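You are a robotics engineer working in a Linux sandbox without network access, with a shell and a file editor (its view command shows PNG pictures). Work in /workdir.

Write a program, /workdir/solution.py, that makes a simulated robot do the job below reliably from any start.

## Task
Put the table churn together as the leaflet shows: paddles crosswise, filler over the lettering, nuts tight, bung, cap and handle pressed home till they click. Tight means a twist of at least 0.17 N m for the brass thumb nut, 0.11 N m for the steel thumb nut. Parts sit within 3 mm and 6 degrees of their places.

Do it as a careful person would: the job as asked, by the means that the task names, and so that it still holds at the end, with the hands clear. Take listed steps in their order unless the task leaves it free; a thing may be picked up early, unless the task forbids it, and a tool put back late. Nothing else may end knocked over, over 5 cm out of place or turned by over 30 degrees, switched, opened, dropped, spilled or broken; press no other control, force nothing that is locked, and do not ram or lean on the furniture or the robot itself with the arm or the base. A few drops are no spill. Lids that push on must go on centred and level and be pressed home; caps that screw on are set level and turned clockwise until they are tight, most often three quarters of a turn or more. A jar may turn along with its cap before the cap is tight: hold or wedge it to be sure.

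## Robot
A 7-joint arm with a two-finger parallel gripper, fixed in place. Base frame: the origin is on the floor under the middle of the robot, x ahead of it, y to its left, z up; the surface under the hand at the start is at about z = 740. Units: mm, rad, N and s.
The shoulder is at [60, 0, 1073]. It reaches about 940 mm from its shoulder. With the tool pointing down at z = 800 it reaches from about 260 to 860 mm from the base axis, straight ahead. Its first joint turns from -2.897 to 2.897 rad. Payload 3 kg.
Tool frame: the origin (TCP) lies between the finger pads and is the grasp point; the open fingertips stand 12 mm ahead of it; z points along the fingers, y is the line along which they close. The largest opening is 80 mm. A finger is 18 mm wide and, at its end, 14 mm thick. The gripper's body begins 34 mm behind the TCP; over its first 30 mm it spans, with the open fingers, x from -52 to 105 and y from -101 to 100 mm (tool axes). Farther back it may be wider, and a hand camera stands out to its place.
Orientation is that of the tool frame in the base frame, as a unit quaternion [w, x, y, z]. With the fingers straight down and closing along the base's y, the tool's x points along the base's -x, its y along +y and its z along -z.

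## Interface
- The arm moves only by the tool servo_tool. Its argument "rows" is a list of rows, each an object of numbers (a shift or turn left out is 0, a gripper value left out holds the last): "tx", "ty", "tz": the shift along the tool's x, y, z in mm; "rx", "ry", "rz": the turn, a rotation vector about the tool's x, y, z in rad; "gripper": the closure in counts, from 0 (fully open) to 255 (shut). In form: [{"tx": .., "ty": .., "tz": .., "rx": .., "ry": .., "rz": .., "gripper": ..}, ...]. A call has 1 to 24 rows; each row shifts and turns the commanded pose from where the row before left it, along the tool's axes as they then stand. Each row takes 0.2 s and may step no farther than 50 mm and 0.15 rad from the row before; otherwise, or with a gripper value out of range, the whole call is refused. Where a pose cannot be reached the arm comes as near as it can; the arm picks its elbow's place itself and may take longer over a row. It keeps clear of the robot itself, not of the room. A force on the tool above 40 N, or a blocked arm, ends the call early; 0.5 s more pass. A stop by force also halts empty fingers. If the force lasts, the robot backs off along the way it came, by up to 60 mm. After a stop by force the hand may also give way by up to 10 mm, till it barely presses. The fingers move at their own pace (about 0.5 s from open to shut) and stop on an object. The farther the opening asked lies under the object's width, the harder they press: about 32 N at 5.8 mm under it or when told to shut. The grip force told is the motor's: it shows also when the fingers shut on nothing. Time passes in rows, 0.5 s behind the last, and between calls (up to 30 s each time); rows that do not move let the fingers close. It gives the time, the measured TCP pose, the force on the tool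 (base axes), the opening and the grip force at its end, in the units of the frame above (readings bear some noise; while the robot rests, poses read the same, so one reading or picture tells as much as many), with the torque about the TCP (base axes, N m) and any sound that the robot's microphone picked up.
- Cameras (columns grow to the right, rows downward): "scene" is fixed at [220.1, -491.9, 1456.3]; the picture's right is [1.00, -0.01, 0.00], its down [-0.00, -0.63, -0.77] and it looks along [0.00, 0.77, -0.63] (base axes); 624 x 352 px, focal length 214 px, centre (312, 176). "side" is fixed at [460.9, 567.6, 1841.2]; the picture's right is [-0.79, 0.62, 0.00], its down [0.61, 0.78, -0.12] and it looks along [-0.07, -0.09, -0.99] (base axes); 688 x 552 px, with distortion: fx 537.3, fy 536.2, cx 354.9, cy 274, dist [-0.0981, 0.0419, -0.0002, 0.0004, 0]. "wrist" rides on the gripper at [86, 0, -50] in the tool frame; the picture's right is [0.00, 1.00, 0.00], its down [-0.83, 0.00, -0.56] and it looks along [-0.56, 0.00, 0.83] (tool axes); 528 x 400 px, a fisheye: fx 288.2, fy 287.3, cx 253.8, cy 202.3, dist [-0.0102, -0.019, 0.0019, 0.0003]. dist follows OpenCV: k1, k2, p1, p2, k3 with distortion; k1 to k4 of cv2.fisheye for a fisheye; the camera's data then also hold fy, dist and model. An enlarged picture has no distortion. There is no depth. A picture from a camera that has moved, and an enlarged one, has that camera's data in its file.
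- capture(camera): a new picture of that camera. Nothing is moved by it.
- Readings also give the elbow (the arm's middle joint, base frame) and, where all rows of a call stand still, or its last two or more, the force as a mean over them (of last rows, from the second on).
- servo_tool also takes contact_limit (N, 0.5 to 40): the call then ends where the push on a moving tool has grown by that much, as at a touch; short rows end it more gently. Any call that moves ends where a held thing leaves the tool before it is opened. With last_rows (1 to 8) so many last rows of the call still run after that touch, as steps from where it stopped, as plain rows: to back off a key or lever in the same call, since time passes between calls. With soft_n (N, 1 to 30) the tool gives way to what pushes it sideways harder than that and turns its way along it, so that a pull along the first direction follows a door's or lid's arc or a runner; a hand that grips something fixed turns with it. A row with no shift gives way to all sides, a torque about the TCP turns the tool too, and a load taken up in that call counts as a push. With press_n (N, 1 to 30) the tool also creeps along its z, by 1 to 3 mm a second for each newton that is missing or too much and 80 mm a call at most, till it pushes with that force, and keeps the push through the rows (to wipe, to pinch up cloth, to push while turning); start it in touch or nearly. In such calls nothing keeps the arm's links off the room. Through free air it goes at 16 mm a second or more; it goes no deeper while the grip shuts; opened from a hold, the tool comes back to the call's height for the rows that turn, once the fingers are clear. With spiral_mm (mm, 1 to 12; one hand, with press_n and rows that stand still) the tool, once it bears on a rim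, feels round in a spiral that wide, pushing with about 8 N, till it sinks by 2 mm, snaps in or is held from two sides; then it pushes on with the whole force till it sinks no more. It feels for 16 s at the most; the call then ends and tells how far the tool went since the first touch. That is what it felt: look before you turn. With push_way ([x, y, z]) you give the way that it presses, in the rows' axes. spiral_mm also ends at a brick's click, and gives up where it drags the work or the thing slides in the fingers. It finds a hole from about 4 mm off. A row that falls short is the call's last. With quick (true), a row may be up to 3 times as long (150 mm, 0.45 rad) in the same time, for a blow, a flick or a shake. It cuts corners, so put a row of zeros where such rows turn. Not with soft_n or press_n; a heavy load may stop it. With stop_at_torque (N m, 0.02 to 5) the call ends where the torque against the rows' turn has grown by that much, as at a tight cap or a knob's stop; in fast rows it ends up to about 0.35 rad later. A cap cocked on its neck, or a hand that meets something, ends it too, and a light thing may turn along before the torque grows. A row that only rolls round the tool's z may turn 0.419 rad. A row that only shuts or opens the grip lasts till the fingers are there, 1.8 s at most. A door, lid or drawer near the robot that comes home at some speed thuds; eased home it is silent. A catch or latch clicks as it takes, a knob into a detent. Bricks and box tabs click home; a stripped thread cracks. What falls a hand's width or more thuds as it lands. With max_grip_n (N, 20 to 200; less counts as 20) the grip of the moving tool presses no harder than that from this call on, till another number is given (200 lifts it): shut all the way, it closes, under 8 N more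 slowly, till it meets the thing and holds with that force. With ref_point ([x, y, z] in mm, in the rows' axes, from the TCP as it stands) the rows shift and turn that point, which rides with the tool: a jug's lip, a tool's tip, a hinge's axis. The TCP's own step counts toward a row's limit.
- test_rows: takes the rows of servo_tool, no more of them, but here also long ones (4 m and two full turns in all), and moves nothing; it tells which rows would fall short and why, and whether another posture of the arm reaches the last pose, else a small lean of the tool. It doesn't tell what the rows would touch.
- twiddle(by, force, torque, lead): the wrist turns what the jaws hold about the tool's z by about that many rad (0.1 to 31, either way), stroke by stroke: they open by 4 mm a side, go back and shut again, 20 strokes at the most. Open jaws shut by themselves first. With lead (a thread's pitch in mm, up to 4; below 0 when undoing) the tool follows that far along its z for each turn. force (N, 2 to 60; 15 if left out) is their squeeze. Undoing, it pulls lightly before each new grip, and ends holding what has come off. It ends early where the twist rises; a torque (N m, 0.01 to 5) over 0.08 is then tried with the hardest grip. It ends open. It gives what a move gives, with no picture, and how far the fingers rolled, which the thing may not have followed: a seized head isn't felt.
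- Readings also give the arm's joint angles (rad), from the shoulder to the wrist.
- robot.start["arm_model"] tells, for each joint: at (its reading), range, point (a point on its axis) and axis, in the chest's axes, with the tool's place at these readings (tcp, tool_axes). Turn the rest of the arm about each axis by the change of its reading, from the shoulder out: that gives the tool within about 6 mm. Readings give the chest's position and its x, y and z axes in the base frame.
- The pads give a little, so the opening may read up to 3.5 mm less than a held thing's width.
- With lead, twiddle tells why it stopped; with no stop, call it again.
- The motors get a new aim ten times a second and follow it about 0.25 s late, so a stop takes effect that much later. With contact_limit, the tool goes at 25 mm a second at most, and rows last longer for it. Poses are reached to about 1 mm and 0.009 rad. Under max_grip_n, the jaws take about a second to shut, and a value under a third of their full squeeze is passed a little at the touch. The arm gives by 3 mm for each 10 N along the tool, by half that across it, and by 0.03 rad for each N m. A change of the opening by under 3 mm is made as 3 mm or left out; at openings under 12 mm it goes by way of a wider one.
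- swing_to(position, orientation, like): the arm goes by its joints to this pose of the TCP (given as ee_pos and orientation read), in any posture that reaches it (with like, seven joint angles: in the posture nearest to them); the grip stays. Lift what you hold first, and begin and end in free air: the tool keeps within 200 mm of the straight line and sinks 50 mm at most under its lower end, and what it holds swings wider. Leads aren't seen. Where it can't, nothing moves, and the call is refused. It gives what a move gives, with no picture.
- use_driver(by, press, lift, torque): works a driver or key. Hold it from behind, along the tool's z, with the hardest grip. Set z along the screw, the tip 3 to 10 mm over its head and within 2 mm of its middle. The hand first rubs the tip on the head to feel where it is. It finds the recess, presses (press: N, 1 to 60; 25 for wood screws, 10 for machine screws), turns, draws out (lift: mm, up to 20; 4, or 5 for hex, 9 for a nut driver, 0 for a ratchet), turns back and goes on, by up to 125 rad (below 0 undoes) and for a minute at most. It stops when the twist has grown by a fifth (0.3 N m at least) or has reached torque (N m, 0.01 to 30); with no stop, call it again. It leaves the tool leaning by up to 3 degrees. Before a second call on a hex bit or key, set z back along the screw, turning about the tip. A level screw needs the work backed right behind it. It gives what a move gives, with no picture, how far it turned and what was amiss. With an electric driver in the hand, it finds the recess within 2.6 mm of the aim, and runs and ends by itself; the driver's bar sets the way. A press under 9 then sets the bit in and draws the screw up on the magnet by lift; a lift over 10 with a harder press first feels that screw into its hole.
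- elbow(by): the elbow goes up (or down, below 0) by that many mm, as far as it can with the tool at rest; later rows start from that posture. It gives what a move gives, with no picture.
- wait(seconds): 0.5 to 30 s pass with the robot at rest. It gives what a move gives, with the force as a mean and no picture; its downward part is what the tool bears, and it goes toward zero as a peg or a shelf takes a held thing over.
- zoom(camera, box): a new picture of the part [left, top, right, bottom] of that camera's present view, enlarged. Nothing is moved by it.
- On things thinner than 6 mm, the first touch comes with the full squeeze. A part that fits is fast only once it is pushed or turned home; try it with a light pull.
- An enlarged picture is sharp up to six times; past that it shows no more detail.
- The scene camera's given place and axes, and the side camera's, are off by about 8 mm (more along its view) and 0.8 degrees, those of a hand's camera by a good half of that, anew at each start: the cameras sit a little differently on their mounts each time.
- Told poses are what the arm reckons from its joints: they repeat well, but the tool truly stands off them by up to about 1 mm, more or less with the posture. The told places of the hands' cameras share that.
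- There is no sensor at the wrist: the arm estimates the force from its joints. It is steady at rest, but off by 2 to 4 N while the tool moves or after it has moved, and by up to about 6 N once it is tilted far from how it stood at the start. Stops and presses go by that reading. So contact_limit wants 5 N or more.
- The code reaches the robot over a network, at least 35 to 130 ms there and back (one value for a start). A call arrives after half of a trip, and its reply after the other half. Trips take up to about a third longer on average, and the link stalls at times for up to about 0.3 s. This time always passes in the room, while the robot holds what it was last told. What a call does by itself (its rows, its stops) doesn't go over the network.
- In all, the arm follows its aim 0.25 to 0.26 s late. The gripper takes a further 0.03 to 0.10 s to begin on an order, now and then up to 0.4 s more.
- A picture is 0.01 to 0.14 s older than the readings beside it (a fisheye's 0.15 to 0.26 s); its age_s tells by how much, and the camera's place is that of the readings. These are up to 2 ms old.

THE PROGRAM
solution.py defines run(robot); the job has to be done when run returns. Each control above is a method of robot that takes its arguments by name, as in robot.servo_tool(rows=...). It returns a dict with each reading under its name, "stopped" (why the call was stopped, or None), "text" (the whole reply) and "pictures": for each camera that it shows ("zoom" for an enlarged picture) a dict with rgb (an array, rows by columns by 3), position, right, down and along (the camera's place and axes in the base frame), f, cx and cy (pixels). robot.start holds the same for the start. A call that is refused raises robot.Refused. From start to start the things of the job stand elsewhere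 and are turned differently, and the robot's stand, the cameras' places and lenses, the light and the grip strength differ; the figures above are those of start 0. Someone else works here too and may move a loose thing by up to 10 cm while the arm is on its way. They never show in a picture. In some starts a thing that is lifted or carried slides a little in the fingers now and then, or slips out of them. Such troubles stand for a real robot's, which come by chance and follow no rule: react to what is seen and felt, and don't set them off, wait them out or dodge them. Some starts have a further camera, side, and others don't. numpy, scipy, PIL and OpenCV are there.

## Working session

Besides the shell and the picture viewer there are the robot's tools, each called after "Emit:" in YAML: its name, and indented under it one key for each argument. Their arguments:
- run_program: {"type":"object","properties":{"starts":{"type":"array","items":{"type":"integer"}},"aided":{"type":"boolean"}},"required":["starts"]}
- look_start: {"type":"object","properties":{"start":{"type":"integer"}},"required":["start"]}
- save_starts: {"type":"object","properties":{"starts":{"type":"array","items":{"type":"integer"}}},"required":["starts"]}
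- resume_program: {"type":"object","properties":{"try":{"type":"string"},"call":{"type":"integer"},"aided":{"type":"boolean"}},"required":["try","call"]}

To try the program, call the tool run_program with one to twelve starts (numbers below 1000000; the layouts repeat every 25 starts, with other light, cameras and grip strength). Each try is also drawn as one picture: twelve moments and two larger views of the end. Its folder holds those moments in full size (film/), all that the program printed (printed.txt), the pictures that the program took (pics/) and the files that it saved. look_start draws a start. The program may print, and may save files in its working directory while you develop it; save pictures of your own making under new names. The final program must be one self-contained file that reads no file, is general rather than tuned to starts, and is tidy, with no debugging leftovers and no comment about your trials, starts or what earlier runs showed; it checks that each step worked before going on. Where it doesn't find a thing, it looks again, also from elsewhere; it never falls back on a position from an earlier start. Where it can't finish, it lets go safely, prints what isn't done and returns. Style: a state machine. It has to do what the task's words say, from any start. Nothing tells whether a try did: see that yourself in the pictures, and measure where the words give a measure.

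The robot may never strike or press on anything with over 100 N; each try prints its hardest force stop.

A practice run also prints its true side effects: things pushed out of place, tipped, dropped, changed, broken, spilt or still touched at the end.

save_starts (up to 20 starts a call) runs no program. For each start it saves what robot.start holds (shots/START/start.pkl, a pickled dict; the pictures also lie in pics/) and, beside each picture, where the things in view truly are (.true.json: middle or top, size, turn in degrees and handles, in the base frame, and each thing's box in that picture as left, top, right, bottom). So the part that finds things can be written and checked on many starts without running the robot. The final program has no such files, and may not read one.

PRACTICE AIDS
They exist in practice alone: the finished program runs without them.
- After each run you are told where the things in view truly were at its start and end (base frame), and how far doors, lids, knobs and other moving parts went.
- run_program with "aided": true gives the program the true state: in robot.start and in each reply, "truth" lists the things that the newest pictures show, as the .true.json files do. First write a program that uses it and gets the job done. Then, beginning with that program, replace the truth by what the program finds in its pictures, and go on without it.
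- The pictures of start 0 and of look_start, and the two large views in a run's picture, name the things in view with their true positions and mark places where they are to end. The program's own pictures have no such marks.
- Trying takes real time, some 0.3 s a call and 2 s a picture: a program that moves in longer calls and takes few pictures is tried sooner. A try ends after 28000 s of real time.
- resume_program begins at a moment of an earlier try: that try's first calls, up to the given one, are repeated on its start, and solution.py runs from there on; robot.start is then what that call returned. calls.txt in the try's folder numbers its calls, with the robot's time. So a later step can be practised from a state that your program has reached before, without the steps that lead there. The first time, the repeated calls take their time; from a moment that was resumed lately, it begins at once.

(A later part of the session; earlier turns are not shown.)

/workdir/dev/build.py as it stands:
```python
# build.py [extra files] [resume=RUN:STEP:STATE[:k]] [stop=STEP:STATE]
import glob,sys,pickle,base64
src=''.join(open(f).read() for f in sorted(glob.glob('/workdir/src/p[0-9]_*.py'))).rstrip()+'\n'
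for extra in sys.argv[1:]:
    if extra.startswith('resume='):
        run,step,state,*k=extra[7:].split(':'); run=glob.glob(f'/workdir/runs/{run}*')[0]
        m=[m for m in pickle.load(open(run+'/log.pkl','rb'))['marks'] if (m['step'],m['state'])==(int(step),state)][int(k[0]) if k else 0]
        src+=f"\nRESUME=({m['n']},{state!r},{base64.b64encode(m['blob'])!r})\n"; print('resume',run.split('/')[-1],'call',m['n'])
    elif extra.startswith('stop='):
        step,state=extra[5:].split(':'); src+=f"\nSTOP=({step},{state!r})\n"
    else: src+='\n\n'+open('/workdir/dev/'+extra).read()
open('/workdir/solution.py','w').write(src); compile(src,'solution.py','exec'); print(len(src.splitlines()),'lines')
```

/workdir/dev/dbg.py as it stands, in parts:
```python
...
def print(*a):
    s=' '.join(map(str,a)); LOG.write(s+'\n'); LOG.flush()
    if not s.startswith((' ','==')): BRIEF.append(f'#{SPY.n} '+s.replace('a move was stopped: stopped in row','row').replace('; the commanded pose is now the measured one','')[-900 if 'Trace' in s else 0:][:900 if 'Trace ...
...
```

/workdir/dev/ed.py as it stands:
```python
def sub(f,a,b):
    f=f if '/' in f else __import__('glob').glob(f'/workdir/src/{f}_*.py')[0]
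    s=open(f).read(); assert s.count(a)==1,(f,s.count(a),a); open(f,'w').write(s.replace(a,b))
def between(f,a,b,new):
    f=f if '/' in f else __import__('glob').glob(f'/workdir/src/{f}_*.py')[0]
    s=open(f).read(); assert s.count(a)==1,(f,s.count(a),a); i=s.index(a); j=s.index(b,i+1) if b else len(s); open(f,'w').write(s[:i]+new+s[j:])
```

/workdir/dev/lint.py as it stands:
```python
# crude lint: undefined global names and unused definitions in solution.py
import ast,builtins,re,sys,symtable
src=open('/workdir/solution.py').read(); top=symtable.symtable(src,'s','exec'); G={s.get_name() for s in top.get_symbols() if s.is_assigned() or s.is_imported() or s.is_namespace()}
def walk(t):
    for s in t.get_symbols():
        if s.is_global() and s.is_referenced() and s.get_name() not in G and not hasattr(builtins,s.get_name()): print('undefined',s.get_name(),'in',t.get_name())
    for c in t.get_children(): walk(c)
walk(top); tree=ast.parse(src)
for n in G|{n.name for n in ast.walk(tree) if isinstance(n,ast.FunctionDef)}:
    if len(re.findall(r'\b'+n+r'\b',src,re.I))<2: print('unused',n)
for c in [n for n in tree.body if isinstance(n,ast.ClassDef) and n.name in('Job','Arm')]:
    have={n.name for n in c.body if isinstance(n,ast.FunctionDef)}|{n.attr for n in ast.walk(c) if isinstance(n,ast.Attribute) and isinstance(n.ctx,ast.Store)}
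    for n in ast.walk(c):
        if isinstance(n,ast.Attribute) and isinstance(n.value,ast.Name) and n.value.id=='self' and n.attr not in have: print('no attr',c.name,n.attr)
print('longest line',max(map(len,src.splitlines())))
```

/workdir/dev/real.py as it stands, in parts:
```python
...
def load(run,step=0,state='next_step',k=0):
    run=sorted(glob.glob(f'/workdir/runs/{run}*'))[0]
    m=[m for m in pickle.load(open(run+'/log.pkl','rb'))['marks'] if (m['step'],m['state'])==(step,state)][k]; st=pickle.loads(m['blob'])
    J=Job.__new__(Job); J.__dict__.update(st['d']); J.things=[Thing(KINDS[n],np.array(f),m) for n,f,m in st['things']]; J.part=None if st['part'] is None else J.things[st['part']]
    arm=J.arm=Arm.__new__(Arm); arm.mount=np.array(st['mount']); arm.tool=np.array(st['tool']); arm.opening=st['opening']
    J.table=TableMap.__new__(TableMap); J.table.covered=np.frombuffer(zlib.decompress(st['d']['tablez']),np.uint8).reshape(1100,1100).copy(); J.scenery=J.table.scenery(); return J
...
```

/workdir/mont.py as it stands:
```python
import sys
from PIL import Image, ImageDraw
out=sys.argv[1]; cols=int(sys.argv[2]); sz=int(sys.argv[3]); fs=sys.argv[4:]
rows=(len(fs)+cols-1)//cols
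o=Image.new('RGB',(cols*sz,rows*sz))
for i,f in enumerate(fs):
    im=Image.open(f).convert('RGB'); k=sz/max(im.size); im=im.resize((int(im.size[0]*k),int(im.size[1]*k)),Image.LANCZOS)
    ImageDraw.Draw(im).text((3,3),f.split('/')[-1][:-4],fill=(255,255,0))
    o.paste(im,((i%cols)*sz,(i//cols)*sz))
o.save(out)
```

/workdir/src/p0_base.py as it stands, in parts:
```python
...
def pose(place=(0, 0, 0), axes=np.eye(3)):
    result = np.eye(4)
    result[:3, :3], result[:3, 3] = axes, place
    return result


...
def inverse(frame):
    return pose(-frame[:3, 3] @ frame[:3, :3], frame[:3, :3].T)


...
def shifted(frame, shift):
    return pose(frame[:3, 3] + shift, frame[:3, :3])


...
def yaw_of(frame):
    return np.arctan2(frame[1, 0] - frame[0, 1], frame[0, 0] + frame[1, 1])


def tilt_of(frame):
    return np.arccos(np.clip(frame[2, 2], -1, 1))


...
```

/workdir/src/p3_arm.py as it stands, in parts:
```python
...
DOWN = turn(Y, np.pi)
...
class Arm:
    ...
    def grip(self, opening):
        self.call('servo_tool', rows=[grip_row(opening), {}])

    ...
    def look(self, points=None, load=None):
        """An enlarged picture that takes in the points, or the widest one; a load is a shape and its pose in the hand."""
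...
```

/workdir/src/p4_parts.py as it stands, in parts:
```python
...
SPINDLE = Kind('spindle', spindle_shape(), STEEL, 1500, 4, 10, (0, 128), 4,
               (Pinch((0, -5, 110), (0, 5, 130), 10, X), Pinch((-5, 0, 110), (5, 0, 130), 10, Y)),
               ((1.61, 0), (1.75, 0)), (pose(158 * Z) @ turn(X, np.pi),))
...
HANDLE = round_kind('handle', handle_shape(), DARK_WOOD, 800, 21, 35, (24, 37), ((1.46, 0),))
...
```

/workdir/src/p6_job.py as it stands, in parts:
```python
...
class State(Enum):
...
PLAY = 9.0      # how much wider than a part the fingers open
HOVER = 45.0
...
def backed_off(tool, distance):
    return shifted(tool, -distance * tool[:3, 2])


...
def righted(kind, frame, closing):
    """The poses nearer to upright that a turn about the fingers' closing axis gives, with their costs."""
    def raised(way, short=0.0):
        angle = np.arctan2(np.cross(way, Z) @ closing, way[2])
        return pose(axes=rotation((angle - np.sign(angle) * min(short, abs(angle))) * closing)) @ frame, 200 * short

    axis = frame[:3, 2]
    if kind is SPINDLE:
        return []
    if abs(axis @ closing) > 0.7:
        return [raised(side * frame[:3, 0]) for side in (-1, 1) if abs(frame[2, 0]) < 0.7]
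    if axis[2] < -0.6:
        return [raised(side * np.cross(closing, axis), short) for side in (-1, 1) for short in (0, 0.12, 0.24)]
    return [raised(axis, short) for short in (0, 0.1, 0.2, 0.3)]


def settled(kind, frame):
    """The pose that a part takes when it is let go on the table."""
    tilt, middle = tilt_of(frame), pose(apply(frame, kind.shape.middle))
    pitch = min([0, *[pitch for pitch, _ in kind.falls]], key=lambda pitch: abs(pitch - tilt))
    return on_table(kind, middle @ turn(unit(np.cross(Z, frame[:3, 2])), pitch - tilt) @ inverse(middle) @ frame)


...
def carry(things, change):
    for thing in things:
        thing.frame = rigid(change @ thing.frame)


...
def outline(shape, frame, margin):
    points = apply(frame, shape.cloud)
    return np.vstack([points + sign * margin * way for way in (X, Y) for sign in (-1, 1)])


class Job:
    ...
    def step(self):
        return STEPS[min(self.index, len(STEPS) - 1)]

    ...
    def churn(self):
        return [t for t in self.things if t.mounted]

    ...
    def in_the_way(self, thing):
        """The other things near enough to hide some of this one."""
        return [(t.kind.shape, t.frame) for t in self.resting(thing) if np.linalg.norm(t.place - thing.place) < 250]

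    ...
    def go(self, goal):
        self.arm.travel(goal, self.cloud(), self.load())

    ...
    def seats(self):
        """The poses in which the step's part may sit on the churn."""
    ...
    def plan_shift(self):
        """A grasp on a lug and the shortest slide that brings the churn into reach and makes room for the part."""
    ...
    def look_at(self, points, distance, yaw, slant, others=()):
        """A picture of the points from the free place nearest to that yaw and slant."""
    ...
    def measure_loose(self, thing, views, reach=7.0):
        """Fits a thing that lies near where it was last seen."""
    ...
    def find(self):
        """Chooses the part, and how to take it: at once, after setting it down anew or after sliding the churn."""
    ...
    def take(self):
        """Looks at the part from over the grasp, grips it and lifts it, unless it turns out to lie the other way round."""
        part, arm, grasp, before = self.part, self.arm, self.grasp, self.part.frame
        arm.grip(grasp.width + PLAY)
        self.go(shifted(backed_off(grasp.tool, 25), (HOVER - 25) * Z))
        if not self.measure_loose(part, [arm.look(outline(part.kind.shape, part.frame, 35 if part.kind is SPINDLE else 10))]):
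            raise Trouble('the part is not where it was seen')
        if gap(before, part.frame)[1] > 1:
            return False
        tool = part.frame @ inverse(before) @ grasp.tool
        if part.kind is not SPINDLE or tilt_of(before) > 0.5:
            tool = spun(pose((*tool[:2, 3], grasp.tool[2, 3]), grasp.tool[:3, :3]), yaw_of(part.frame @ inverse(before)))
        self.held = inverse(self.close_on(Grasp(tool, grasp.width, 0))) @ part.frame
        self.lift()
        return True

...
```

View /workdir/pics/m.png

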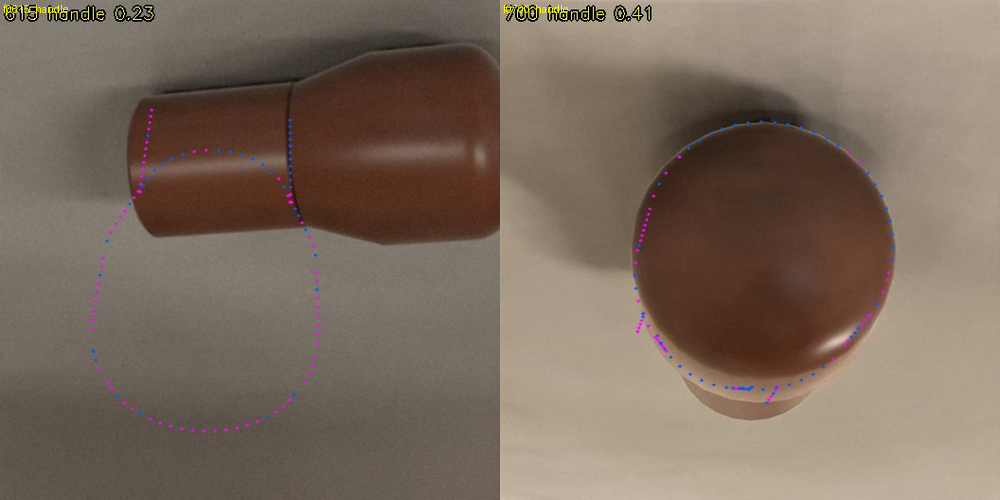

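```bash
cd /workdir/dev; cat > e9.py <<'E'
from ed import *
sub('p6',"for short in (0, 0.1, 0.2, 0.3)]","for short in ((0, 0.08, 0.16) if kind is HANDLE else (0, 0.1, 0.2, 0.3))]")
sub('p6','''        """Looks at the part from over the grasp, grips it and lifts it, unless it turns out to lie the other way round."""''','''        """Measures the part, a lying one from above too, and grips and lifts it, unless it lies the other way round."""''')
sub('p6','''        arm.grip(grasp.width + PLAY)
        self.go(shifted(backed_off(grasp.tool, 25), (HOVER - 25) * Z))
        if not self.measure_loose(part, [arm.look(outline(part.kind.shape, part.frame, 35 if part.kind is SPINDLE else 10))]):
''','''        points = outline(part.kind.shape, before, 35 if part.kind is SPINDLE else 10)
        arm.grip(grasp.width + PLAY)
        views = [self.look_at(points, 300, yaw_of(grasp.tool @ DOWN), 0.1, self.in_the_way(part))] if tilt_of(before) > 0.5 else []
        self.go(shifted(backed_off(grasp.tool, 25), (HOVER - 25) * Z))
        if not self.measure_loose(part, [*views, arm.look(points)]):
''')
E
python3 e9.py; sed -i 's/out.append(f.{step.name} r=/step.kind is HANDLE and out.append(f'"'"'{step.name} r=/' real.py; cat > hd.py <<'E'
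from real import *
for r in sys.argv[1:]:
    J=load(r)
    for J.index in range(12):
        p=[t for t in J.things if t.kind is J.step.kind and not t.mounted][0]; p.frame=J.seats()[0]; p.mounted=True
    J.index=12; out=[]; ln=lambda t:np.degrees(np.arcsin(-t[2,0])).round()
    for k in range(6):
        J.moves=0; st=J.find(); p=J.part
        if st is State.PICK: break
        if st is State.SHIFT_CHURN:
            try: g,s=J.plan_shift()
            except Trouble: out.append('FAIL'); break
            carry(J.churn(),pose(s)); out.append(f'SHIFT {np.linalg.norm(s):.0f}'); continue
        g,F=J.grasp,J.landing; out.append(f'{ln(g.tool):.0f}>{ln(F@inverse(p.frame)@g.tool):.0f} t{tilt_of(F):.2f}'); p.frame=settled(p.kind,F)
    print(r[4:],out,flush=True)
E
sed -i 's/step.kind is HANDLE and out.append/out.append/' real.py
python3 hd.py 031_start1 031_start3 026_start4 031_start5 026_start6 028_start7 030_start8 028_start9 029_start10 032_start11 032_start12 032_start13 > o1.txt & python3 hd.py 031_start0 029_start2 032_start14 028_start15 032_start16 029_start17 030_start18 029_start19 030_start20 030_start21 030_start22 030_start23 032_start24 > o2.txt; wait; cat o1.txt o2.txt
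```

```text
start1 ['-41>44 t0.00']
start3 ['32>-53 t0.00']
start4 ['32>-54 t0.00']
start5 ['28>-57 t0.00']
start6 ['-46>42 t0.00']
start7 ['-5>-5 t1.50', '28>-56 t0.00']
start8 ['SHIFT 47', '28>-52 t0.00']
start9 ['-46>41 t0.00']
start10 ['-41>42 t0.00']
start11 ['0>-0 t1.50', '-41>42 t0.00']
start12 ['-41>45 t0.00']
start13 ['32>-57 t0.00']
start0 ['28>28 t1.52', '-32>42 t0.16']
start2 ['0>0 t1.48', '-41>42 t0.00']
start14 ['32>-54 t0.00']
start15 ['-46>41 t0.00']
start16 ['9>9 t1.48', '28>-56 t0.00']
start17 ['28>-58 t0.00']
start18 ['28>-58 t0.00']
start19 ['23>-57 t0.08']
start20 ['0>-0 t1.53', '-41>42 t0.00']
start21 ['SHIFT 20', '28>28 t1.47', '28>-56 t0.00']
start22 ['23>-59 t0.08']
start23 ['28>-57 t0.00']
start24 ['32>-54 t0.00']
```

```bash
cd /workdir/dev; python3 build.py; python3 lint.py; python3 build.py dbg.py
```

```text
2058 lines
longest line 143
2187 lines
```

Emit:
run_program:
  starts: [25,26,28,29,30,39]
  aided: true

```text
start 25: the program ran to its end; ended at 1741 s after 721 calls; force stops 0; side effects: none; picture: runs/034_start25/film.png
truly, at the start (base frame, mm): churn crock middle [515.0, 509.0, 804.0], turned 175.0 degrees; churn spindle middle [382.0, 635.0, 821.0], turned -47.0 degrees; churn paddle middle [330.0, 786.0, 752.0], turned -46.0 degrees; churn paddle middle [176.0, 628.0, 752.0], turned 133.0 degrees; paddle collar middle [449.0, 331.0, 747.0], turned 157.0 degrees; churn lid middle [674.0, 219.0, 767.0], turned 151.0 degrees; churn pinion middle [321.0, 610.0, 750.0], turned 135.0 degrees; crank wheel middle [510.0, 284.0, 760.0], turned -122.0 degrees; brass thumb nut middle [329.0, 537.0, 747.0], turned -165.0 degrees; brass thumb nut middle [419.0, 373.0, 747.0], turned 63.0 degrees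; spindle cap middle [255.0, 510.0, 748.0], turned -86.0 degrees; steel thumb nut middle [651.0, 56.0, 746.0], turned -98.0 degrees; crank handle middle [770.0, 379.0, 750.0], turned 174.0 degrees; filler bung middle [253.0, 424.0, 752.0], turned -74.0 degrees; spindle holder middle [385.0, 637.0, 749.0], turned -62.0 degrees
truly, at the end (base frame, mm): churn crock middle [517.0, 505.0, 804.0], turned 174.0 degrees; churn spindle middle [516.0, 505.0, 824.0], turned -95.0 degrees; churn paddle middle [516.0, 505.0, 820.0], turned -95.0 degrees; churn paddle middle [517.0, 505.0, 782.0], turned -5.0 degrees; paddle collar middle [517.0, 504.0, 801.0], turned 171.0 degrees; churn lid middle [517.0, 505.0, 867.0], turned 174.0 degrees; churn pinion middle [517.0, 505.0, 872.0], turned 175.0 degrees; crank wheel middle [511.0, 459.0, 882.0], turned 119.0 degrees; brass thumb nut middle [594.0, 497.0, 859.0], turned 61.0 degrees; brass thumb nut middle [439.0, 513.0, 859.0], turned -43.0 degrees; spindle cap middle [516.0, 505.0, 897.0], turned -107.0 degrees; steel thumb nut middle [512.0, 459.0, 889.0], turned -29.0 degrees; crank handle middle [498.0, 483.0, 907.0], turned -50.0 degrees; filler bung middle [521.0, 541.0, 852.0], turned -81.0 degrees; table churn leaflet middle [714.0, 647.0, 873.0], turned -45.0 degrees; spindle holder middle [385.0, 637.0, 749.0], turned -62.0 degrees
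#312 second brass nut: the part is not where it was seen
#721 The churn is put together. wall=2202 rss=346

start 26: the program ran to its end; ended at 1861 s after 790 calls; force stops 0; side effects: none; picture: runs/034_start26/film.png
truly, at the start (base frame, mm): churn crock middle [502.0, 382.0, 804.0], turned -32.0 degrees; churn spindle middle [498.0, 596.0, 821.0], turned -32.0 degrees; churn paddle middle [292.0, 585.0, 752.0], turned 34.0 degrees; churn paddle middle [350.0, 318.0, 752.0], turned 100.0 degrees; paddle collar middle [191.0, 568.0, 747.0], turned 80.0 degrees; churn lid middle [872.0, 172.0, 767.0], turned -152.0 degrees; churn pinion middle [436.0, 621.0, 750.0], turned 62.0 degrees; crank wheel middle [687.0, 322.0, 760.0], turned 88.0 degrees; brass thumb nut middle [460.0, 265.0, 747.0], turned -47.0 degrees; brass thumb nut middle [609.0, 447.0, 747.0], turned 171.0 degrees; spindle cap middle [356.0, 526.0, 748.0], turned 166.0 degrees; steel thumb nut middle [553.0, 145.0, 746.0], turned -19.0 degrees; crank handle middle [602.0, 118.0, 750.0], turned 130.0 degrees; filler bung middle [656.0, 466.0, 752.0], turned 141.0 degrees
truly, at the end (base frame, mm): churn crock middle [504.0, 384.0, 804.0], turned -29.0 degrees; churn spindle middle [503.0, 383.0, 824.0], turned -27.0 degrees; churn paddle middle [503.0, 384.0, 782.0], turned 154.0 degrees; churn paddle middle [504.0, 383.0, 820.0], turned 64.0 degrees; paddle collar middle [503.0, 384.0, 801.0], turned 37.0 degrees; churn lid middle [504.0, 385.0, 867.0], turned -29.0 degrees; churn pinion middle [503.0, 383.0, 872.0], turned -27.0 degrees; crank wheel middle [525.0, 425.0, 882.0], turned -156.0 degrees; brass thumb nut middle [572.0, 347.0, 859.0], turned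 -135.0 degrees; brass thumb nut middle [435.0, 422.0, 859.0], turned 62.0 degrees; spindle cap middle [503.0, 383.0, 897.0], turned 46.0 degrees; steel thumb nut middle [526.0, 425.0, 889.0], turned 3.0 degrees; crank handle middle [500.0, 414.0, 907.0], turned -39.0 degrees; filler bung middle [486.0, 352.0, 852.0], turned 142.0 degrees; spindle holder middle [501.0, 599.0, 749.0], turned -47.0 degrees; table churn leaflet middle [754.0, 581.0, 873.0], turned -42.0 degrees
#511 cap: the part is not where it was seen
#790 The churn is put together. wall=2491 rss=361

start 28: the program ran to its end; ended at 1653 s after 675 calls; force stops 0; side effects: none; picture: runs/034_start28/film.png
truly, at the start (base frame, mm): churn crock middle [479.0, 274.0, 804.0], turned 3.0 degrees; churn spindle middle [402.0, 563.0, 821.0], turned -25.0 degrees; churn paddle middle [183.0, 595.0, 752.0], turned 123.0 degrees; churn paddle middle [387.0, 730.0, 752.0], turned 148.0 degrees; paddle collar middle [618.0, 387.0, 747.0], turned -94.0 degrees; churn lid middle [742.0, 234.0, 767.0], turned 37.0 degrees; churn pinion middle [366.0, 475.0, 750.0], turned -68.0 degrees; crank wheel middle [684.0, 18.0, 760.0], turned -72.0 degrees; brass thumb nut middle [659.0, 435.0, 747.0], turned -21.0 degrees; brass thumb nut middle [214.0, 328.0, 747.0], turned -101.0 degrees; spindle cap middle [481.0, 491.0, 748.0], turned -129.0 degrees; steel thumb nut middle [613.0, 153.0, 746.0], turned -75.0 degrees; crank handle middle [593.0, 65.0, 750.0], turned 64.0 degrees; filler bung middle [411.0, 437.0, 752.0], turned -57.0 degrees
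truly, at the end (base frame, mm): churn crock middle [479.0, 279.0, 804.0], turned 4.0 degrees; churn spindle middle [479.0, 279.0, 824.0], turned 11.0 degrees; churn paddle middle [480.0, 279.0, 782.0], turned 11.0 degrees; churn paddle middle [480.0, 279.0, 820.0], turned 101.0 degrees; paddle collar middle [479.0, 280.0, 801.0], turned -80.0 degrees; churn lid middle [479.0, 279.0, 867.0], turned 3.0 degrees; churn pinion middle [479.0, 279.0, 872.0], turned -79.0 degrees; crank wheel middle [477.0, 324.0, 882.0], turned -124.0 degrees; brass thumb nut middle [402.0, 274.0, 859.0], turned -126.0 degrees; brass thumb nut middle [557.0, 284.0, 859.0], turned 172.0 degrees; spindle cap middle [479.0, 279.0, 897.0], turned -150.0 degrees; steel thumb nut middle [477.0, 325.0, 889.0], turned -52.0 degrees; crank handle middle [461.0, 302.0, 907.0], turned 131.0 degrees; filler bung middle [481.0, 242.0, 852.0], turned -39.0 degrees; spindle holder middle [405.0, 566.0, 749.0], turned -40.0 degrees; table churn leaflet middle [700.0, 588.0, 873.0], turned -43.0 degrees
#675 The churn is put together. wall=2149 rss=337

start 29: the program ran to its end; ended at 1611 s after 652 calls; force stops 0; side effects: none; picture: runs/034_start29/film.png
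truly, at the start (base frame, mm): churn crock middle [382.0, 421.0, 804.0], turned -41.0 degrees; churn spindle middle [314.0, 600.0, 821.0], turned -54.0 degrees; churn paddle middle [250.0, 739.0, 752.0], turned 95.0 degrees; churn paddle middle [159.0, 479.0, 752.0], turned -57.0 degrees; paddle collar middle [281.0, 505.0, 747.0], turned -150.0 degrees; churn lid middle [688.0, 249.0, 767.0], turned -109.0 degrees; churn pinion middle [583.0, 413.0, 750.0], turned 66.0 degrees; crank wheel middle [537.0, 124.0, 760.0], turned -27.0 degrees; brass thumb nut middle [97.0, 597.0, 747.0], turned 13.0 degrees; brass thumb nut middle [537.0, 281.0, 747.0], turned 112.0 degrees; spindle cap middle [337.0, 699.0, 748.0], turned -172.0 degrees; steel thumb nut middle [368.0, 196.0, 746.0], turned -158.0 degrees; crank handle middle [614.0, 79.0, 750.0], turned 91.0 degrees; filler bung middle [253.0, 394.0, 752.0], turned 139.0 degrees
truly, at the end (base frame, mm): churn crock middle [384.0, 424.0, 804.0], turned -38.0 degrees; churn spindle middle [384.0, 424.0, 824.0], turned -128.0 degrees; churn paddle middle [384.0, 424.0, 820.0], turned 53.0 degrees; churn paddle middle [384.0, 423.0, 782.0], turned -38.0 degrees; paddle collar middle [385.0, 424.0, 801.0], turned 96.0 degrees; churn lid middle [385.0, 424.0, 867.0], turned -38.0 degrees; churn pinion middle [384.0, 423.0, 872.0], turned 52.0 degrees; crank wheel middle [413.0, 460.0, 882.0], turned -168.0 degrees; brass thumb nut middle [323.0, 473.0, 859.0], turned 0.0 degrees; brass thumb nut middle [446.0, 376.0, 859.0], turned -161.0 degrees; spindle cap middle [384.0, 423.0, 897.0], turned 176.0 degrees; steel thumb nut middle [414.0, 460.0, 889.0], turned -171.0 degrees; crank handle middle [386.0, 455.0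, 907.0], turned 104.0 degrees; filler bung middle [362.0, 395.0, 852.0], turned 175.0 degrees; spindle holder middle [317.0, 602.0, 749.0], turned -69.0 degrees; table churn leaflet middle [623.0, 671.0, 873.0], turned -41.0 degrees
#652 The churn is put together. wall=2183 rss=348

start 30: the program ran to its end; ended at 2103 s after 882 calls; force stops 0; side effects: none; picture: runs/034_start30/film.png
truly, at the start (base frame, mm): churn crock middle [630.0, 351.0, 804.0], turned -57.0 degrees; churn spindle middle [388.0, 484.0, 821.0], turned -30.0 degrees; churn paddle middle [511.0, 545.0, 752.0], turned 76.0 degrees; churn paddle middle [483.0, 247.0, 752.0], turned 170.0 degrees; paddle collar middle [393.0, 370.0, 747.0], turned 111.0 degrees; churn lid middle [893.0, 106.0, 767.0], turned 106.0 degrees; churn pinion middle [245.0, 510.0, 750.0], turned 69.0 degrees; crank wheel middle [594.0, 148.0, 760.0], turned -43.0 degrees; brass thumb nut middle [706.0, 461.0, 747.0], turned 160.0 degrees; brass thumb nut middle [870.0, -83.0, 747.0], turned 147.0 degrees; spindle cap middle [510.0, 410.0, 748.0], turned -121.0 degrees; steel thumb nut middle [794.0, 6.0, 746.0], turned 85.0 degrees; crank handle middle [700.0, -15.0, 750.0], turned 152.0 degrees; filler bung middle [321.0, 464.0, 752.0], turned 175.0 degrees; spindle holder middle [391.0, 487.0, 749.0], turned -45.0 degrees
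truly, at the end (base frame, mm): churn crock middle [604.0, 334.0, 804.0], turned -60.0 degrees; churn spindle middle [603.0, 333.0, 824.0], turned -59.0 degrees; churn paddle middle [604.0, 334.0, 820.0], turned 30.0 degrees; churn paddle middle [603.0, 333.0, 782.0], turned -60.0 degrees; paddle collar middle [603.0, 334.0, 801.0], turned 81.0 degrees; churn lid middle [603.0, 333.0, 867.0], turned -60.0 degrees; churn pinion middle [603.0, 333.0, 872.0], turned 31.0 degrees; crank wheel middle [643.0, 356.0, 882.0], turned -124.0 degrees; brass thumb nut middle [643.0, 266.0, 860.0], turned -157.0 degrees; brass thumb nut middle [565.0, 401.0, 859.0], turned 45.0 degrees; spindle cap middle [603.0, 334.0, 897.0], turned -17.0 degrees; steel thumb nut middle [643.0, 356.0, 889.0], turned 121.0 degrees; crank handle middle [628.0, 333.0, 908.0], turned 54.0 degrees; filler bung middle [571.0, 314.0, 852.0], turned 129.0 degrees; table churn leaflet middle [844.0, 535.0, 873.0], turned -40.0 degrees; spindle holder middle [390.0, 486.0, 749.0], turned -45.0 degrees
#216 lid: the part is not where it was seen
#420 second brass nut: the part has slipped out of the fingers
#882 The churn is put together. wall=2603 rss=355

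start 39: the program ran to its end; ended at 1877 s after 723 calls; force stops 0; side effects: none; picture: runs/034_start39/film.png
truly, at the start (base frame, mm): churn crock middle [613.0, 396.0, 804.0], turned -119.0 degrees; churn spindle middle [501.0, 584.0, 821.0], turned 4.0 degrees; churn paddle middle [447.0, 493.0, 752.0], turned 109.0 degrees; churn paddle middle [254.0, 508.0, 752.0], turned 60.0 degrees; paddle collar middle [450.0, 657.0, 747.0], turned 106.0 degrees; churn lid middle [808.0, 217.0, 767.0], turned -52.0 degrees; churn pinion middle [395.0, 290.0, 750.0], turned 0.0 degrees; crank wheel middle [632.0, 169.0, 760.0], turned 106.0 degrees; brass thumb nut middle [485.0, 712.0, 747.0], turned 104.0 degrees; brass thumb nut middle [512.0, 282.0, 747.0], turned -2.0 degrees; spindle cap middle [412.0, 439.0, 748.0], turned -169.0 degrees; steel thumb nut middle [689.0, 107.0, 746.0], turned -92.0 degrees; crank handle middle [428.0, 224.0, 750.0], turned 91.0 degrees; filler bung middle [669.0, 261.0, 752.0], turned 147.0 degrees
truly, at the end (base frame, mm): churn crock middle [625.0, 378.0, 804.0], turned -125.0 degrees; churn spindle middle [622.0, 378.0, 824.0], turned -35.0 degrees; churn paddle middle [622.0, 378.0, 820.0], turned -32.0 degrees; churn paddle middle [624.0, 378.0, 782.0], turned 56.0 degrees; paddle collar middle [623.0, 378.0, 801.0], turned 87.0 degrees; churn lid middle [625.0, 379.0, 867.0], turned -125.0 degrees; churn pinion middle [620.0, 378.0, 872.0], turned 55.0 degrees; crank wheel middle [662.0, 353.0, 882.0], turned 109.0 degrees; brass thumb nut middle [670.0, 442.0, 859.0], turned 96.0 degrees; brass thumb nut middle [580.0, 315.0, 859.0], turned 5.0 degrees; spindle cap middle [619.0, 378.0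, 897.0], turned 170.0 degrees; steel thumb nut middle [662.0, 352.0, 889.0], turned -16.0 degrees; crank handle middle [653.0, 378.0, 907.0], turned 83.0 degrees; filler bung middle [594.0, 400.0, 852.0], turned -173.0 degrees; table churn leaflet middle [771.0, 571.0, 873.0], turned -39.0 degrees; spindle holder middle [502.0, 587.0, 749.0], turned -11.0 degrees
#621 steel nut: the nut does not get tight
#723 The churn is put together. wall=2850 rss=336
```

```bash
cd /workdir/runs/034_start39; awk '/== mount \[pinion\]/{f=1} f' log.txt | grep -v "servo_tool  \[" | cut -c1-200 | head -100
```

```text
== mount [pinion] call 448 t=1118 wall=1317
   fit#453 pinion 0.63 [633.45 416.09 918.38] yaw 148.9 tilt 0.1 (0.2s)
   held True [ -0.56  -0.04 -21.51] yaw 15.5 tilt 0.1 rot [-0.003 -0.002 -0.008] moved [ 0.27 -0.44  0.17]
   fit#451 lid 0.64 [611.83 395.67 840.51] yaw -121.4 tilt 0.0 (0.4s)
   fit#451 spindle 0.66 [612.03 396.68 748.52] yaw 57.4 tilt 0.6 (1.5s)
   #459 servo_tool {'contact_limit': 7}  p=[612.6, 395.4, 883.8] F=[0.3, 1.0, 1.3] M=[-0.16, 0.01, 0.03] w=19.5  stopped in row 21: TOUCH
   proud [ 1.2 -0.6  0.1]
== secure [pinion] call 461 t=1147 wall=1354
== check [pinion] call 461 t=1147 wall=1354
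   fit#464 lid 0.63 [611.44 396.04 840.12] yaw -121.4 tilt 0.0 (0.3s)
   fit#467 pinion 0.63 [612.86 395.5  862.47] yaw 147.5 tilt 0.1 (0.7s)
   check pinion [-0.8  -0.03  0.65] yaw 0.2 tilt 0.6
== pick [cap] call 469 t=1159 wall=1365
   fit#474 cap 0.70 [412.73 438.75 740.57] yaw -0.0 tilt 0.0 (0.2s)
== mount [cap] call 478 t=1181 wall=1381
   fit#483 cap 0.65 [638.46 379.7  917.54] yaw -17.6 tilt 0.2 (0.1s)
   held True [  0.41  -0.18 -16.06] yaw -74.9 tilt 0.3 rot [ 0.004 -0.004 -0.   ] moved [-0.3  -0.4   0.23]
   fit#481 lid 0.54 [611.58 395.63 840.26] yaw -121.4 tilt 0.1 (0.3s)
   fit#481 spindle 0.55 [611.57 394.56 748.18] yaw 58.8 tilt 0.4 (1.4s)
   #488 servo_tool {'contact_limit': 7}  p=[612.7, 396.0, 905.9] F=[0.2, 1.2, 1.4] M=[-0.18, -0.04, -0.02] w=17.2  stopped in row 19: TOUCH
   proud [ 1.4  0.7 -0.3]
   #489 servo_tool {'contact_limit': 14.0}  p=[613.0, 395.7, 904.9] F=[0.4, 1.7, 0.8] M=[-0.09, 0.01, -0.05] w=17.2 {'heard': 'snap'} stopped in row 13: TOUCH
== secure [cap] call 492 t=1208 wall=1424
== check [cap] call 492 t=1208 wall=1424
   fit#495 lid 0.68 [611.83 395.95 840.54] yaw -121.4 tilt 0.0 (0.3s)
   fit#497 cap 0.68 [611.67 395.65 888.94] yaw -16.2 tilt 0.5 (0.2s)
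   check cap [-0.91 -0.28  0.47] yaw 0.0 tilt 0.9
== pick [wheel] call 499 t=1218 wall=1432
   fit#504 wheel 0.58 [632.91 167.79 740.37] yaw 105.8 tilt 0.0 (0.3s)
   fit#504 wheel 0.44 [632.92 167.65 740.57] yaw -164.0 tilt 0.0 (0.1s)
   fit#504 wheel 0.44 [632.93 167.67 740.58] yaw -75.3 tilt 0.0 (0.1s)
   fit#504 wheel 0.46 [632.96 167.64 740.58] yaw 14.5 tilt 0.0 (0.1s)
== mount [wheel] call 508 t=1238 wall=1448
   fit#514 wheel 0.62 [678.86 383.94 911.98] yaw 114.3 tilt 0.2 (0.2s)
   held True [ -0.71  -0.14 -21.62] yaw -0.1 tilt 0.4 rot [0.001 0.005 0.003] moved [ 0.3   0.1  -0.11]
   fit#511 lid 0.57 [611.9  395.5  840.45] yaw -121.5 tilt 0.0 (0.3s)
   #520 servo_tool {'contact_limit': 7}  p=[650.7, 372.0, 884.4] F=[-0.1, 1.5, 1.4] M=[-0.24, 0.06, 0.03] w=18.3  stopped in row 21: TOUCH
   proud [-0.1  0.1  0.3]
== secure [wheel] call 522 t=1265 wall=1487
== check [wheel] call 522 t=1265 wall=1487
   fit#525 lid 0.65 [611.7  396.25 840.43] yaw -121.4 tilt 0.0 (0.3s)
   fit#528 wheel 0.58 [651.27 372.38 863.16] yaw 113.7 tilt 0.4 (0.8s)
   check wheel [-0.02 -0.32  0.74] yaw -0.5 tilt 0.4
== pick [steel nut] call 530 t=1277 wall=1498
   fit#536 steel nut 0.58 [688.68 106.62 740.44] yaw 0.0 tilt 0.0 (0.1s)
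   fit#536 steel nut 0.18 [689.11 106.87 752.81] yaw 106.1 tilt 180.0 (0.1s)
== mount [steel nut] call 540 t=1302 wall=1516
   fit#545 steel nut 0.69 [681.66 378.97 911.92] yaw 73.8 tilt 0.6 (0.2s)
   held True [ -0.63  -0.11 -13.58] yaw -29.5 tilt 0.3 rot [0.005 0.002 0.   ] moved [ 0.63 -0.87 -0.28]
   fit#543 lid 0.51 [611.73 395.52 840.19] yaw -121.5 tilt 0.1 (0.3s)
   #550 servo_tool {'contact_limit': 7}  p=[651.0, 371.6, 903.0] F=[1.2, -0.5, 2.7] M=[-0.08, 0.02, 0.08] w=19.7  stopped in row 8: TOUCH
   proud [ 0.3 -0.5  0. ]
== secure [steel nut] call 552 t=1322 wall=1543
   fit#555 lid 0.67 [611.68 396.13 840.23] yaw -121.3 tilt 0.0 (0.3s)
steel nut: the nut does not get tight
== recover [steel nut] call 621 t=1640 wall=2524
   #622 wait {'seconds': 1.5}  p=[655.1, 373.2, 899.8] F=[0.3, 1.0, 1.9] M=[-0.07, -0.03, 0.02] w=12.6  
== rework [steel nut] call 624 t=1647 wall=2534
   fit#627 lid 0.17 [609.5  402.83 840.03] yaw -125.9 tilt 0.0 (0.3s)
   fit#630 lid 0.49 [624.34 378.44 840.09] yaw -125.4 tilt 0.0 (5.4s)
   fit#633 lid 0.71 [625.03 378.76 840.38] yaw -125.4 tilt 0.0 (0.3s)
   fit#635 steel nut 0.70 [662.53 352.26 883.34] yaw 69.6 tilt 0.2 (0.3s)
   check steel nut [ 0.12  0.05 -0.03] yaw -0.0 tilt 0.2
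== secure [steel nut] call 638 t=1683 wall=2569
   fit#640 lid 0.62 [625.34 378.79 840.21] yaw -125.4 tilt 0.0 (0.3s)
   #649 twiddle {'by': 1.4000000000000001, 'force': 25.0, 'torque': 0.1265, 'lead': 0.05}  p=[663.1, 351.9, 899.7] F=[1.0, 1.9, 0.7] M=[-0.18, 0.04, 0.12] w=32.1 {'fingers rolled': 0.384, 'strokes': 2
   #651 twiddle {'by': 1.4000000000000001, 'force': 25.0, 'torque': 0.1595, 'lead': 0.05}  p=[663.4, 351.4, 899.9] F=[1.4, 1.2, 0.8] M=[-0.21, 0.04, -0.14] w=31.9 {'fingers rolled': 0.279, 'strokes': 
== check [steel nut] call 652 t=1742 wall=2695
   fit#655 lid 0.63 [625.22 378.79 840.48] yaw -125.2 tilt 0.0 (0.3s)
   fit#657 steel nut 0.70 [662.97 352.25 883.09] yaw 69.8 tilt 0.3 (0.3s)
   check steel nut [ 0.05 -0.15 -0.38] yaw 0.0 tilt 0.3
== restage [handle] call 660 t=1760 wall=2711
   fit#665 handle 0.45 [428.   247.05 745.89] yaw -90.3 tilt 84.3 (0.3s)
   fit#677 handle 0.81 [464.64 417.35 771.66] yaw -88.4 tilt 0.3 (0.1s)
   held True [ 20.62  -0.19 -23.74] yaw 178.6 tilt 52.0 rot [0.002 0.    0.   ] moved [ 0.04 -0.53 -2.29]
   #679 servo_tool {'contact_limit': 5}  p=[463.8, 422.5, 771.1] F=[2.3, -0.3, 2.4] M=[0.22, 0.13, -0.1] w=19.7  stopped in row 12: TOUCH
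== pick [handle] call 683 t=1809 wall=2761
   fit#687 handle 0.64 [464.37 416.73 739.19] yaw -88.4 tilt 0.0 (0.2s)
== mount [handle] call 691 t=1824 wall=2775
   fit#697 handle 0.66 [662.61 349.54 920.81] yaw -100.3 tilt 0.3 (0.1s)
   held True [ -0.85  -0.13 -35.39] yaw -119.9 tilt 0.6 rot [0.   0.01 0.  ] moved [ 0.82 -0.11 -0.22]
   fit#695 lid 0.59 [625.2  378.6  840.03] yaw -125.3 tilt 0.1 (0.3s)
   fit#695 wheel 0.61 [662.43 352.05 862.77] yaw 110.7 tilt 0.1 (0.4s)
   fit#695 wheel 0.43 [662.43 352.06 862.94] yaw -160.2 tilt 0.0 (0.1s)
   fit#695 wheel 0.40 [662.39 352.04 862.9 ] yaw -69.8 tilt 0.4 (0.1s)
   fit#695 wheel 0.47 [662.33 352.07 862.99] yaw 20.4 tilt 0.4 (0.1s)
   #703 servo_tool {'contact_limit': 7}  p=[653.4, 378.7, 922.3] F=[2.7, 0.9, 2.2] M=[-0.14, 0.14, -0.04] w=19.7  stopped in row 24: TOUCH
   proud [ 0.3  0.6 -0.9]
   #704 servo_tool {'contact_limit': 14.0}  p=[653.8, 378.6, 920.7] F=[3.1, 1.4, 1.3] M=[-0.03, 0.27, -0.07] w=19.7 {'heard': 'snap'} stopped in row 13: TOUCH
== secure [handle] call 706 t=1852 wall=2831
== check [handle] call 706 t=1852 wall=2831
   fit#709 lid 0.57 [625.49 379.04 840.46] yaw -125.3 tilt 0.0 (0.3s)
   fit#712 handle 0.69 [653.31 377.83 886.19] yaw -99.4 tilt 0.0 (0.2s)
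   check handle [ 0.4   0.39 -1.  ] yaw 0.0 tilt 0.0
== finish [handle] call 714 t=1863 wall=2841
   #715 wait {'seconds': 1.5}  p=[649.9, 356.7, 1015.9] F=[1.5, 0.8, 0.1] M=[-0.1, 0.06, -0.09] w=29.6  
   #718 wait {'seconds': 1.5}  p=[649.9, 356.7, 1015.9] F=[1.5, 0.8, 0.3] M=[-0.08, 0.06, -0.09] w=29.6  
   #721 wait {'seconds': 1.5}  p=[649.9, 356.7, 1015.9] F=[1.6, 0.9, 0.2] M=[-0.1, 0.09, -0.09] w=29.6  
The churn is put together.
```

```bash
cd /workdir/dev; python3 - <<'E'
import pickle,numpy as np
D=pickle.load(open('../runs/034_start39/log.pkl','rb'))
for n,name,p,q,e,t in D['q']:
    if 556<=n<=623 and (n<590 or n>612) or 641<=n<=652: print(n,name[:5],p,q[6],t)
E
cd ..; python3 mont.py pics/m.png 3 520 runs/034_start39/f0555_lid.jpg runs/034_start39/f0633_lid.jpg runs/034_start39/f0709_lid.jpg; ls runs/034_start39/film | tail -4
```

```text
556 servo [607.4, 422.8, 1004.1] -0.86 1327.4
557 servo [650.6, 372.8, 1004.5] -2.018 1330.4
558 servo [651.8, 372.3, 929.5] -1.99 1333.6
559 servo [651.0, 372.5, 900.0] -1.976 1336.2
560 servo [651.1, 371.7, 899.3] -0.773 1340.2
561 servo [651.1, 372.3, 899.6] -0.777 1344.2
562 servo [650.6, 372.8, 899.9] -0.771 1348.2
563 servo [651.7, 372.3, 899.9] -0.777 1352.3
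564 servo [650.5, 372.3, 899.8] -0.777 1356.2
565 servo [651.4, 371.4, 899.1] -0.771 1360.1
566 servo [650.8, 372.7, 900.3] -0.77 1364.3
567 servo [650.6, 371.9, 899.4] -0.77 1368.1
568 servo [651.1, 372.4, 899.8] -0.773 1372.1
569 servo [651.5, 372.2, 899.9] -0.773 1376.1
570 servo [650.7, 372.4, 899.6] -0.771 1380.0
571 servo [651.1, 371.8, 900.0] -0.768 1383.9
572 servo [650.5, 373.1, 900.0] -0.773 1387.9
573 servo [651.5, 371.7, 898.8] -0.764 1391.9
574 servo [650.5, 372.2, 900.3] -0.768 1395.7
575 servo [650.9, 372.3, 899.4] -0.77 1399.3
576 servo [651.4, 372.1, 899.6] -0.766 1403.5
577 servo [651.0, 372.5, 899.8] -0.766 1407.3
578 servo [650.5, 372.3, 899.3] -0.771 1411.3
579 servo [651.7, 372.3, 900.8] -0.766 1415.4
580 servo [650.4, 372.2, 898.9] -0.77 1419.2
581 servo [651.4, 372.0, 899.9] -0.766 1423.0
582 servo [651.0, 372.5, 899.7] -0.766 1427.1
583 servo [651.0, 371.2, 899.9] -0.771 1430.8
584 servo [650.2, 371.7, 899.4] -1.965 1434.2
585 twidd [655.2, 372.9, 900.0] -0.764 1441.1
586 servo [650.4, 372.1, 899.8] -1.972 1444.5
587 twidd [656.4, 372.7, 900.0] -0.778 1451.9
588 servo [650.6, 372.3, 900.2] -1.967 1455.3
589 twidd [657.4, 373.0, 900.8] -0.773 1463.7
613 twidd [654.1, 372.9, 899.4] -0.766 1596.2
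614 servo [651.4, 372.3, 899.2] -1.969 1599.6
615 twidd [654.8, 374.6, 899.7] -0.771 1607.0
616 servo [650.8, 372.0, 899.1] -1.969 1610.4
617 twidd [654.9, 373.9, 899.1] -0.766 1617.9
618 servo [651.2, 372.1, 900.3] -1.969 1621.3
619 twidd [654.7, 373.8, 900.7] -0.771 1629.4
620 servo [651.1, 371.5, 899.5] -1.969 1632.8
621 twidd [655.1, 373.2, 899.8] -0.77 1640.3
622 wait [655.1, 373.2, 899.8] -0.77 1642.4
623 servo [656.9, 372.4, 899.8] -0.77 1643.5
641 servo [649.9, 368.8, 1004.2] 0.754 1687.5
642 servo [656.8, 360.1, 1004.4] -0.716 1691.3
643 servo [663.3, 351.7, 1004.4] -2.114 1695.1
644 servo [662.9, 351.9, 929.6] -2.091 1698.2
645 servo [662.5, 352.1, 899.8] -2.082 1700.8
646 servo [662.6, 352.1, 899.9] -2.086 1702.4
647 twidd [662.2, 351.9, 899.6] -0.752 1709.3
648 servo [663.0, 352.5, 899.9] -2.042 1712.9
649 twidd [663.1, 351.9, 899.7] -1.571 1725.5
650 servo [663.1, 351.7, 899.7] -2.035 1727.7
651 twidd [663.4, 351.4, 899.9] -1.7 1740.2
652 servo [663.7, 351.8, 930.0] -1.709 1742.0
08_1050s.png
09_1232s.png
10_1520s.png
11_1877s.png
```

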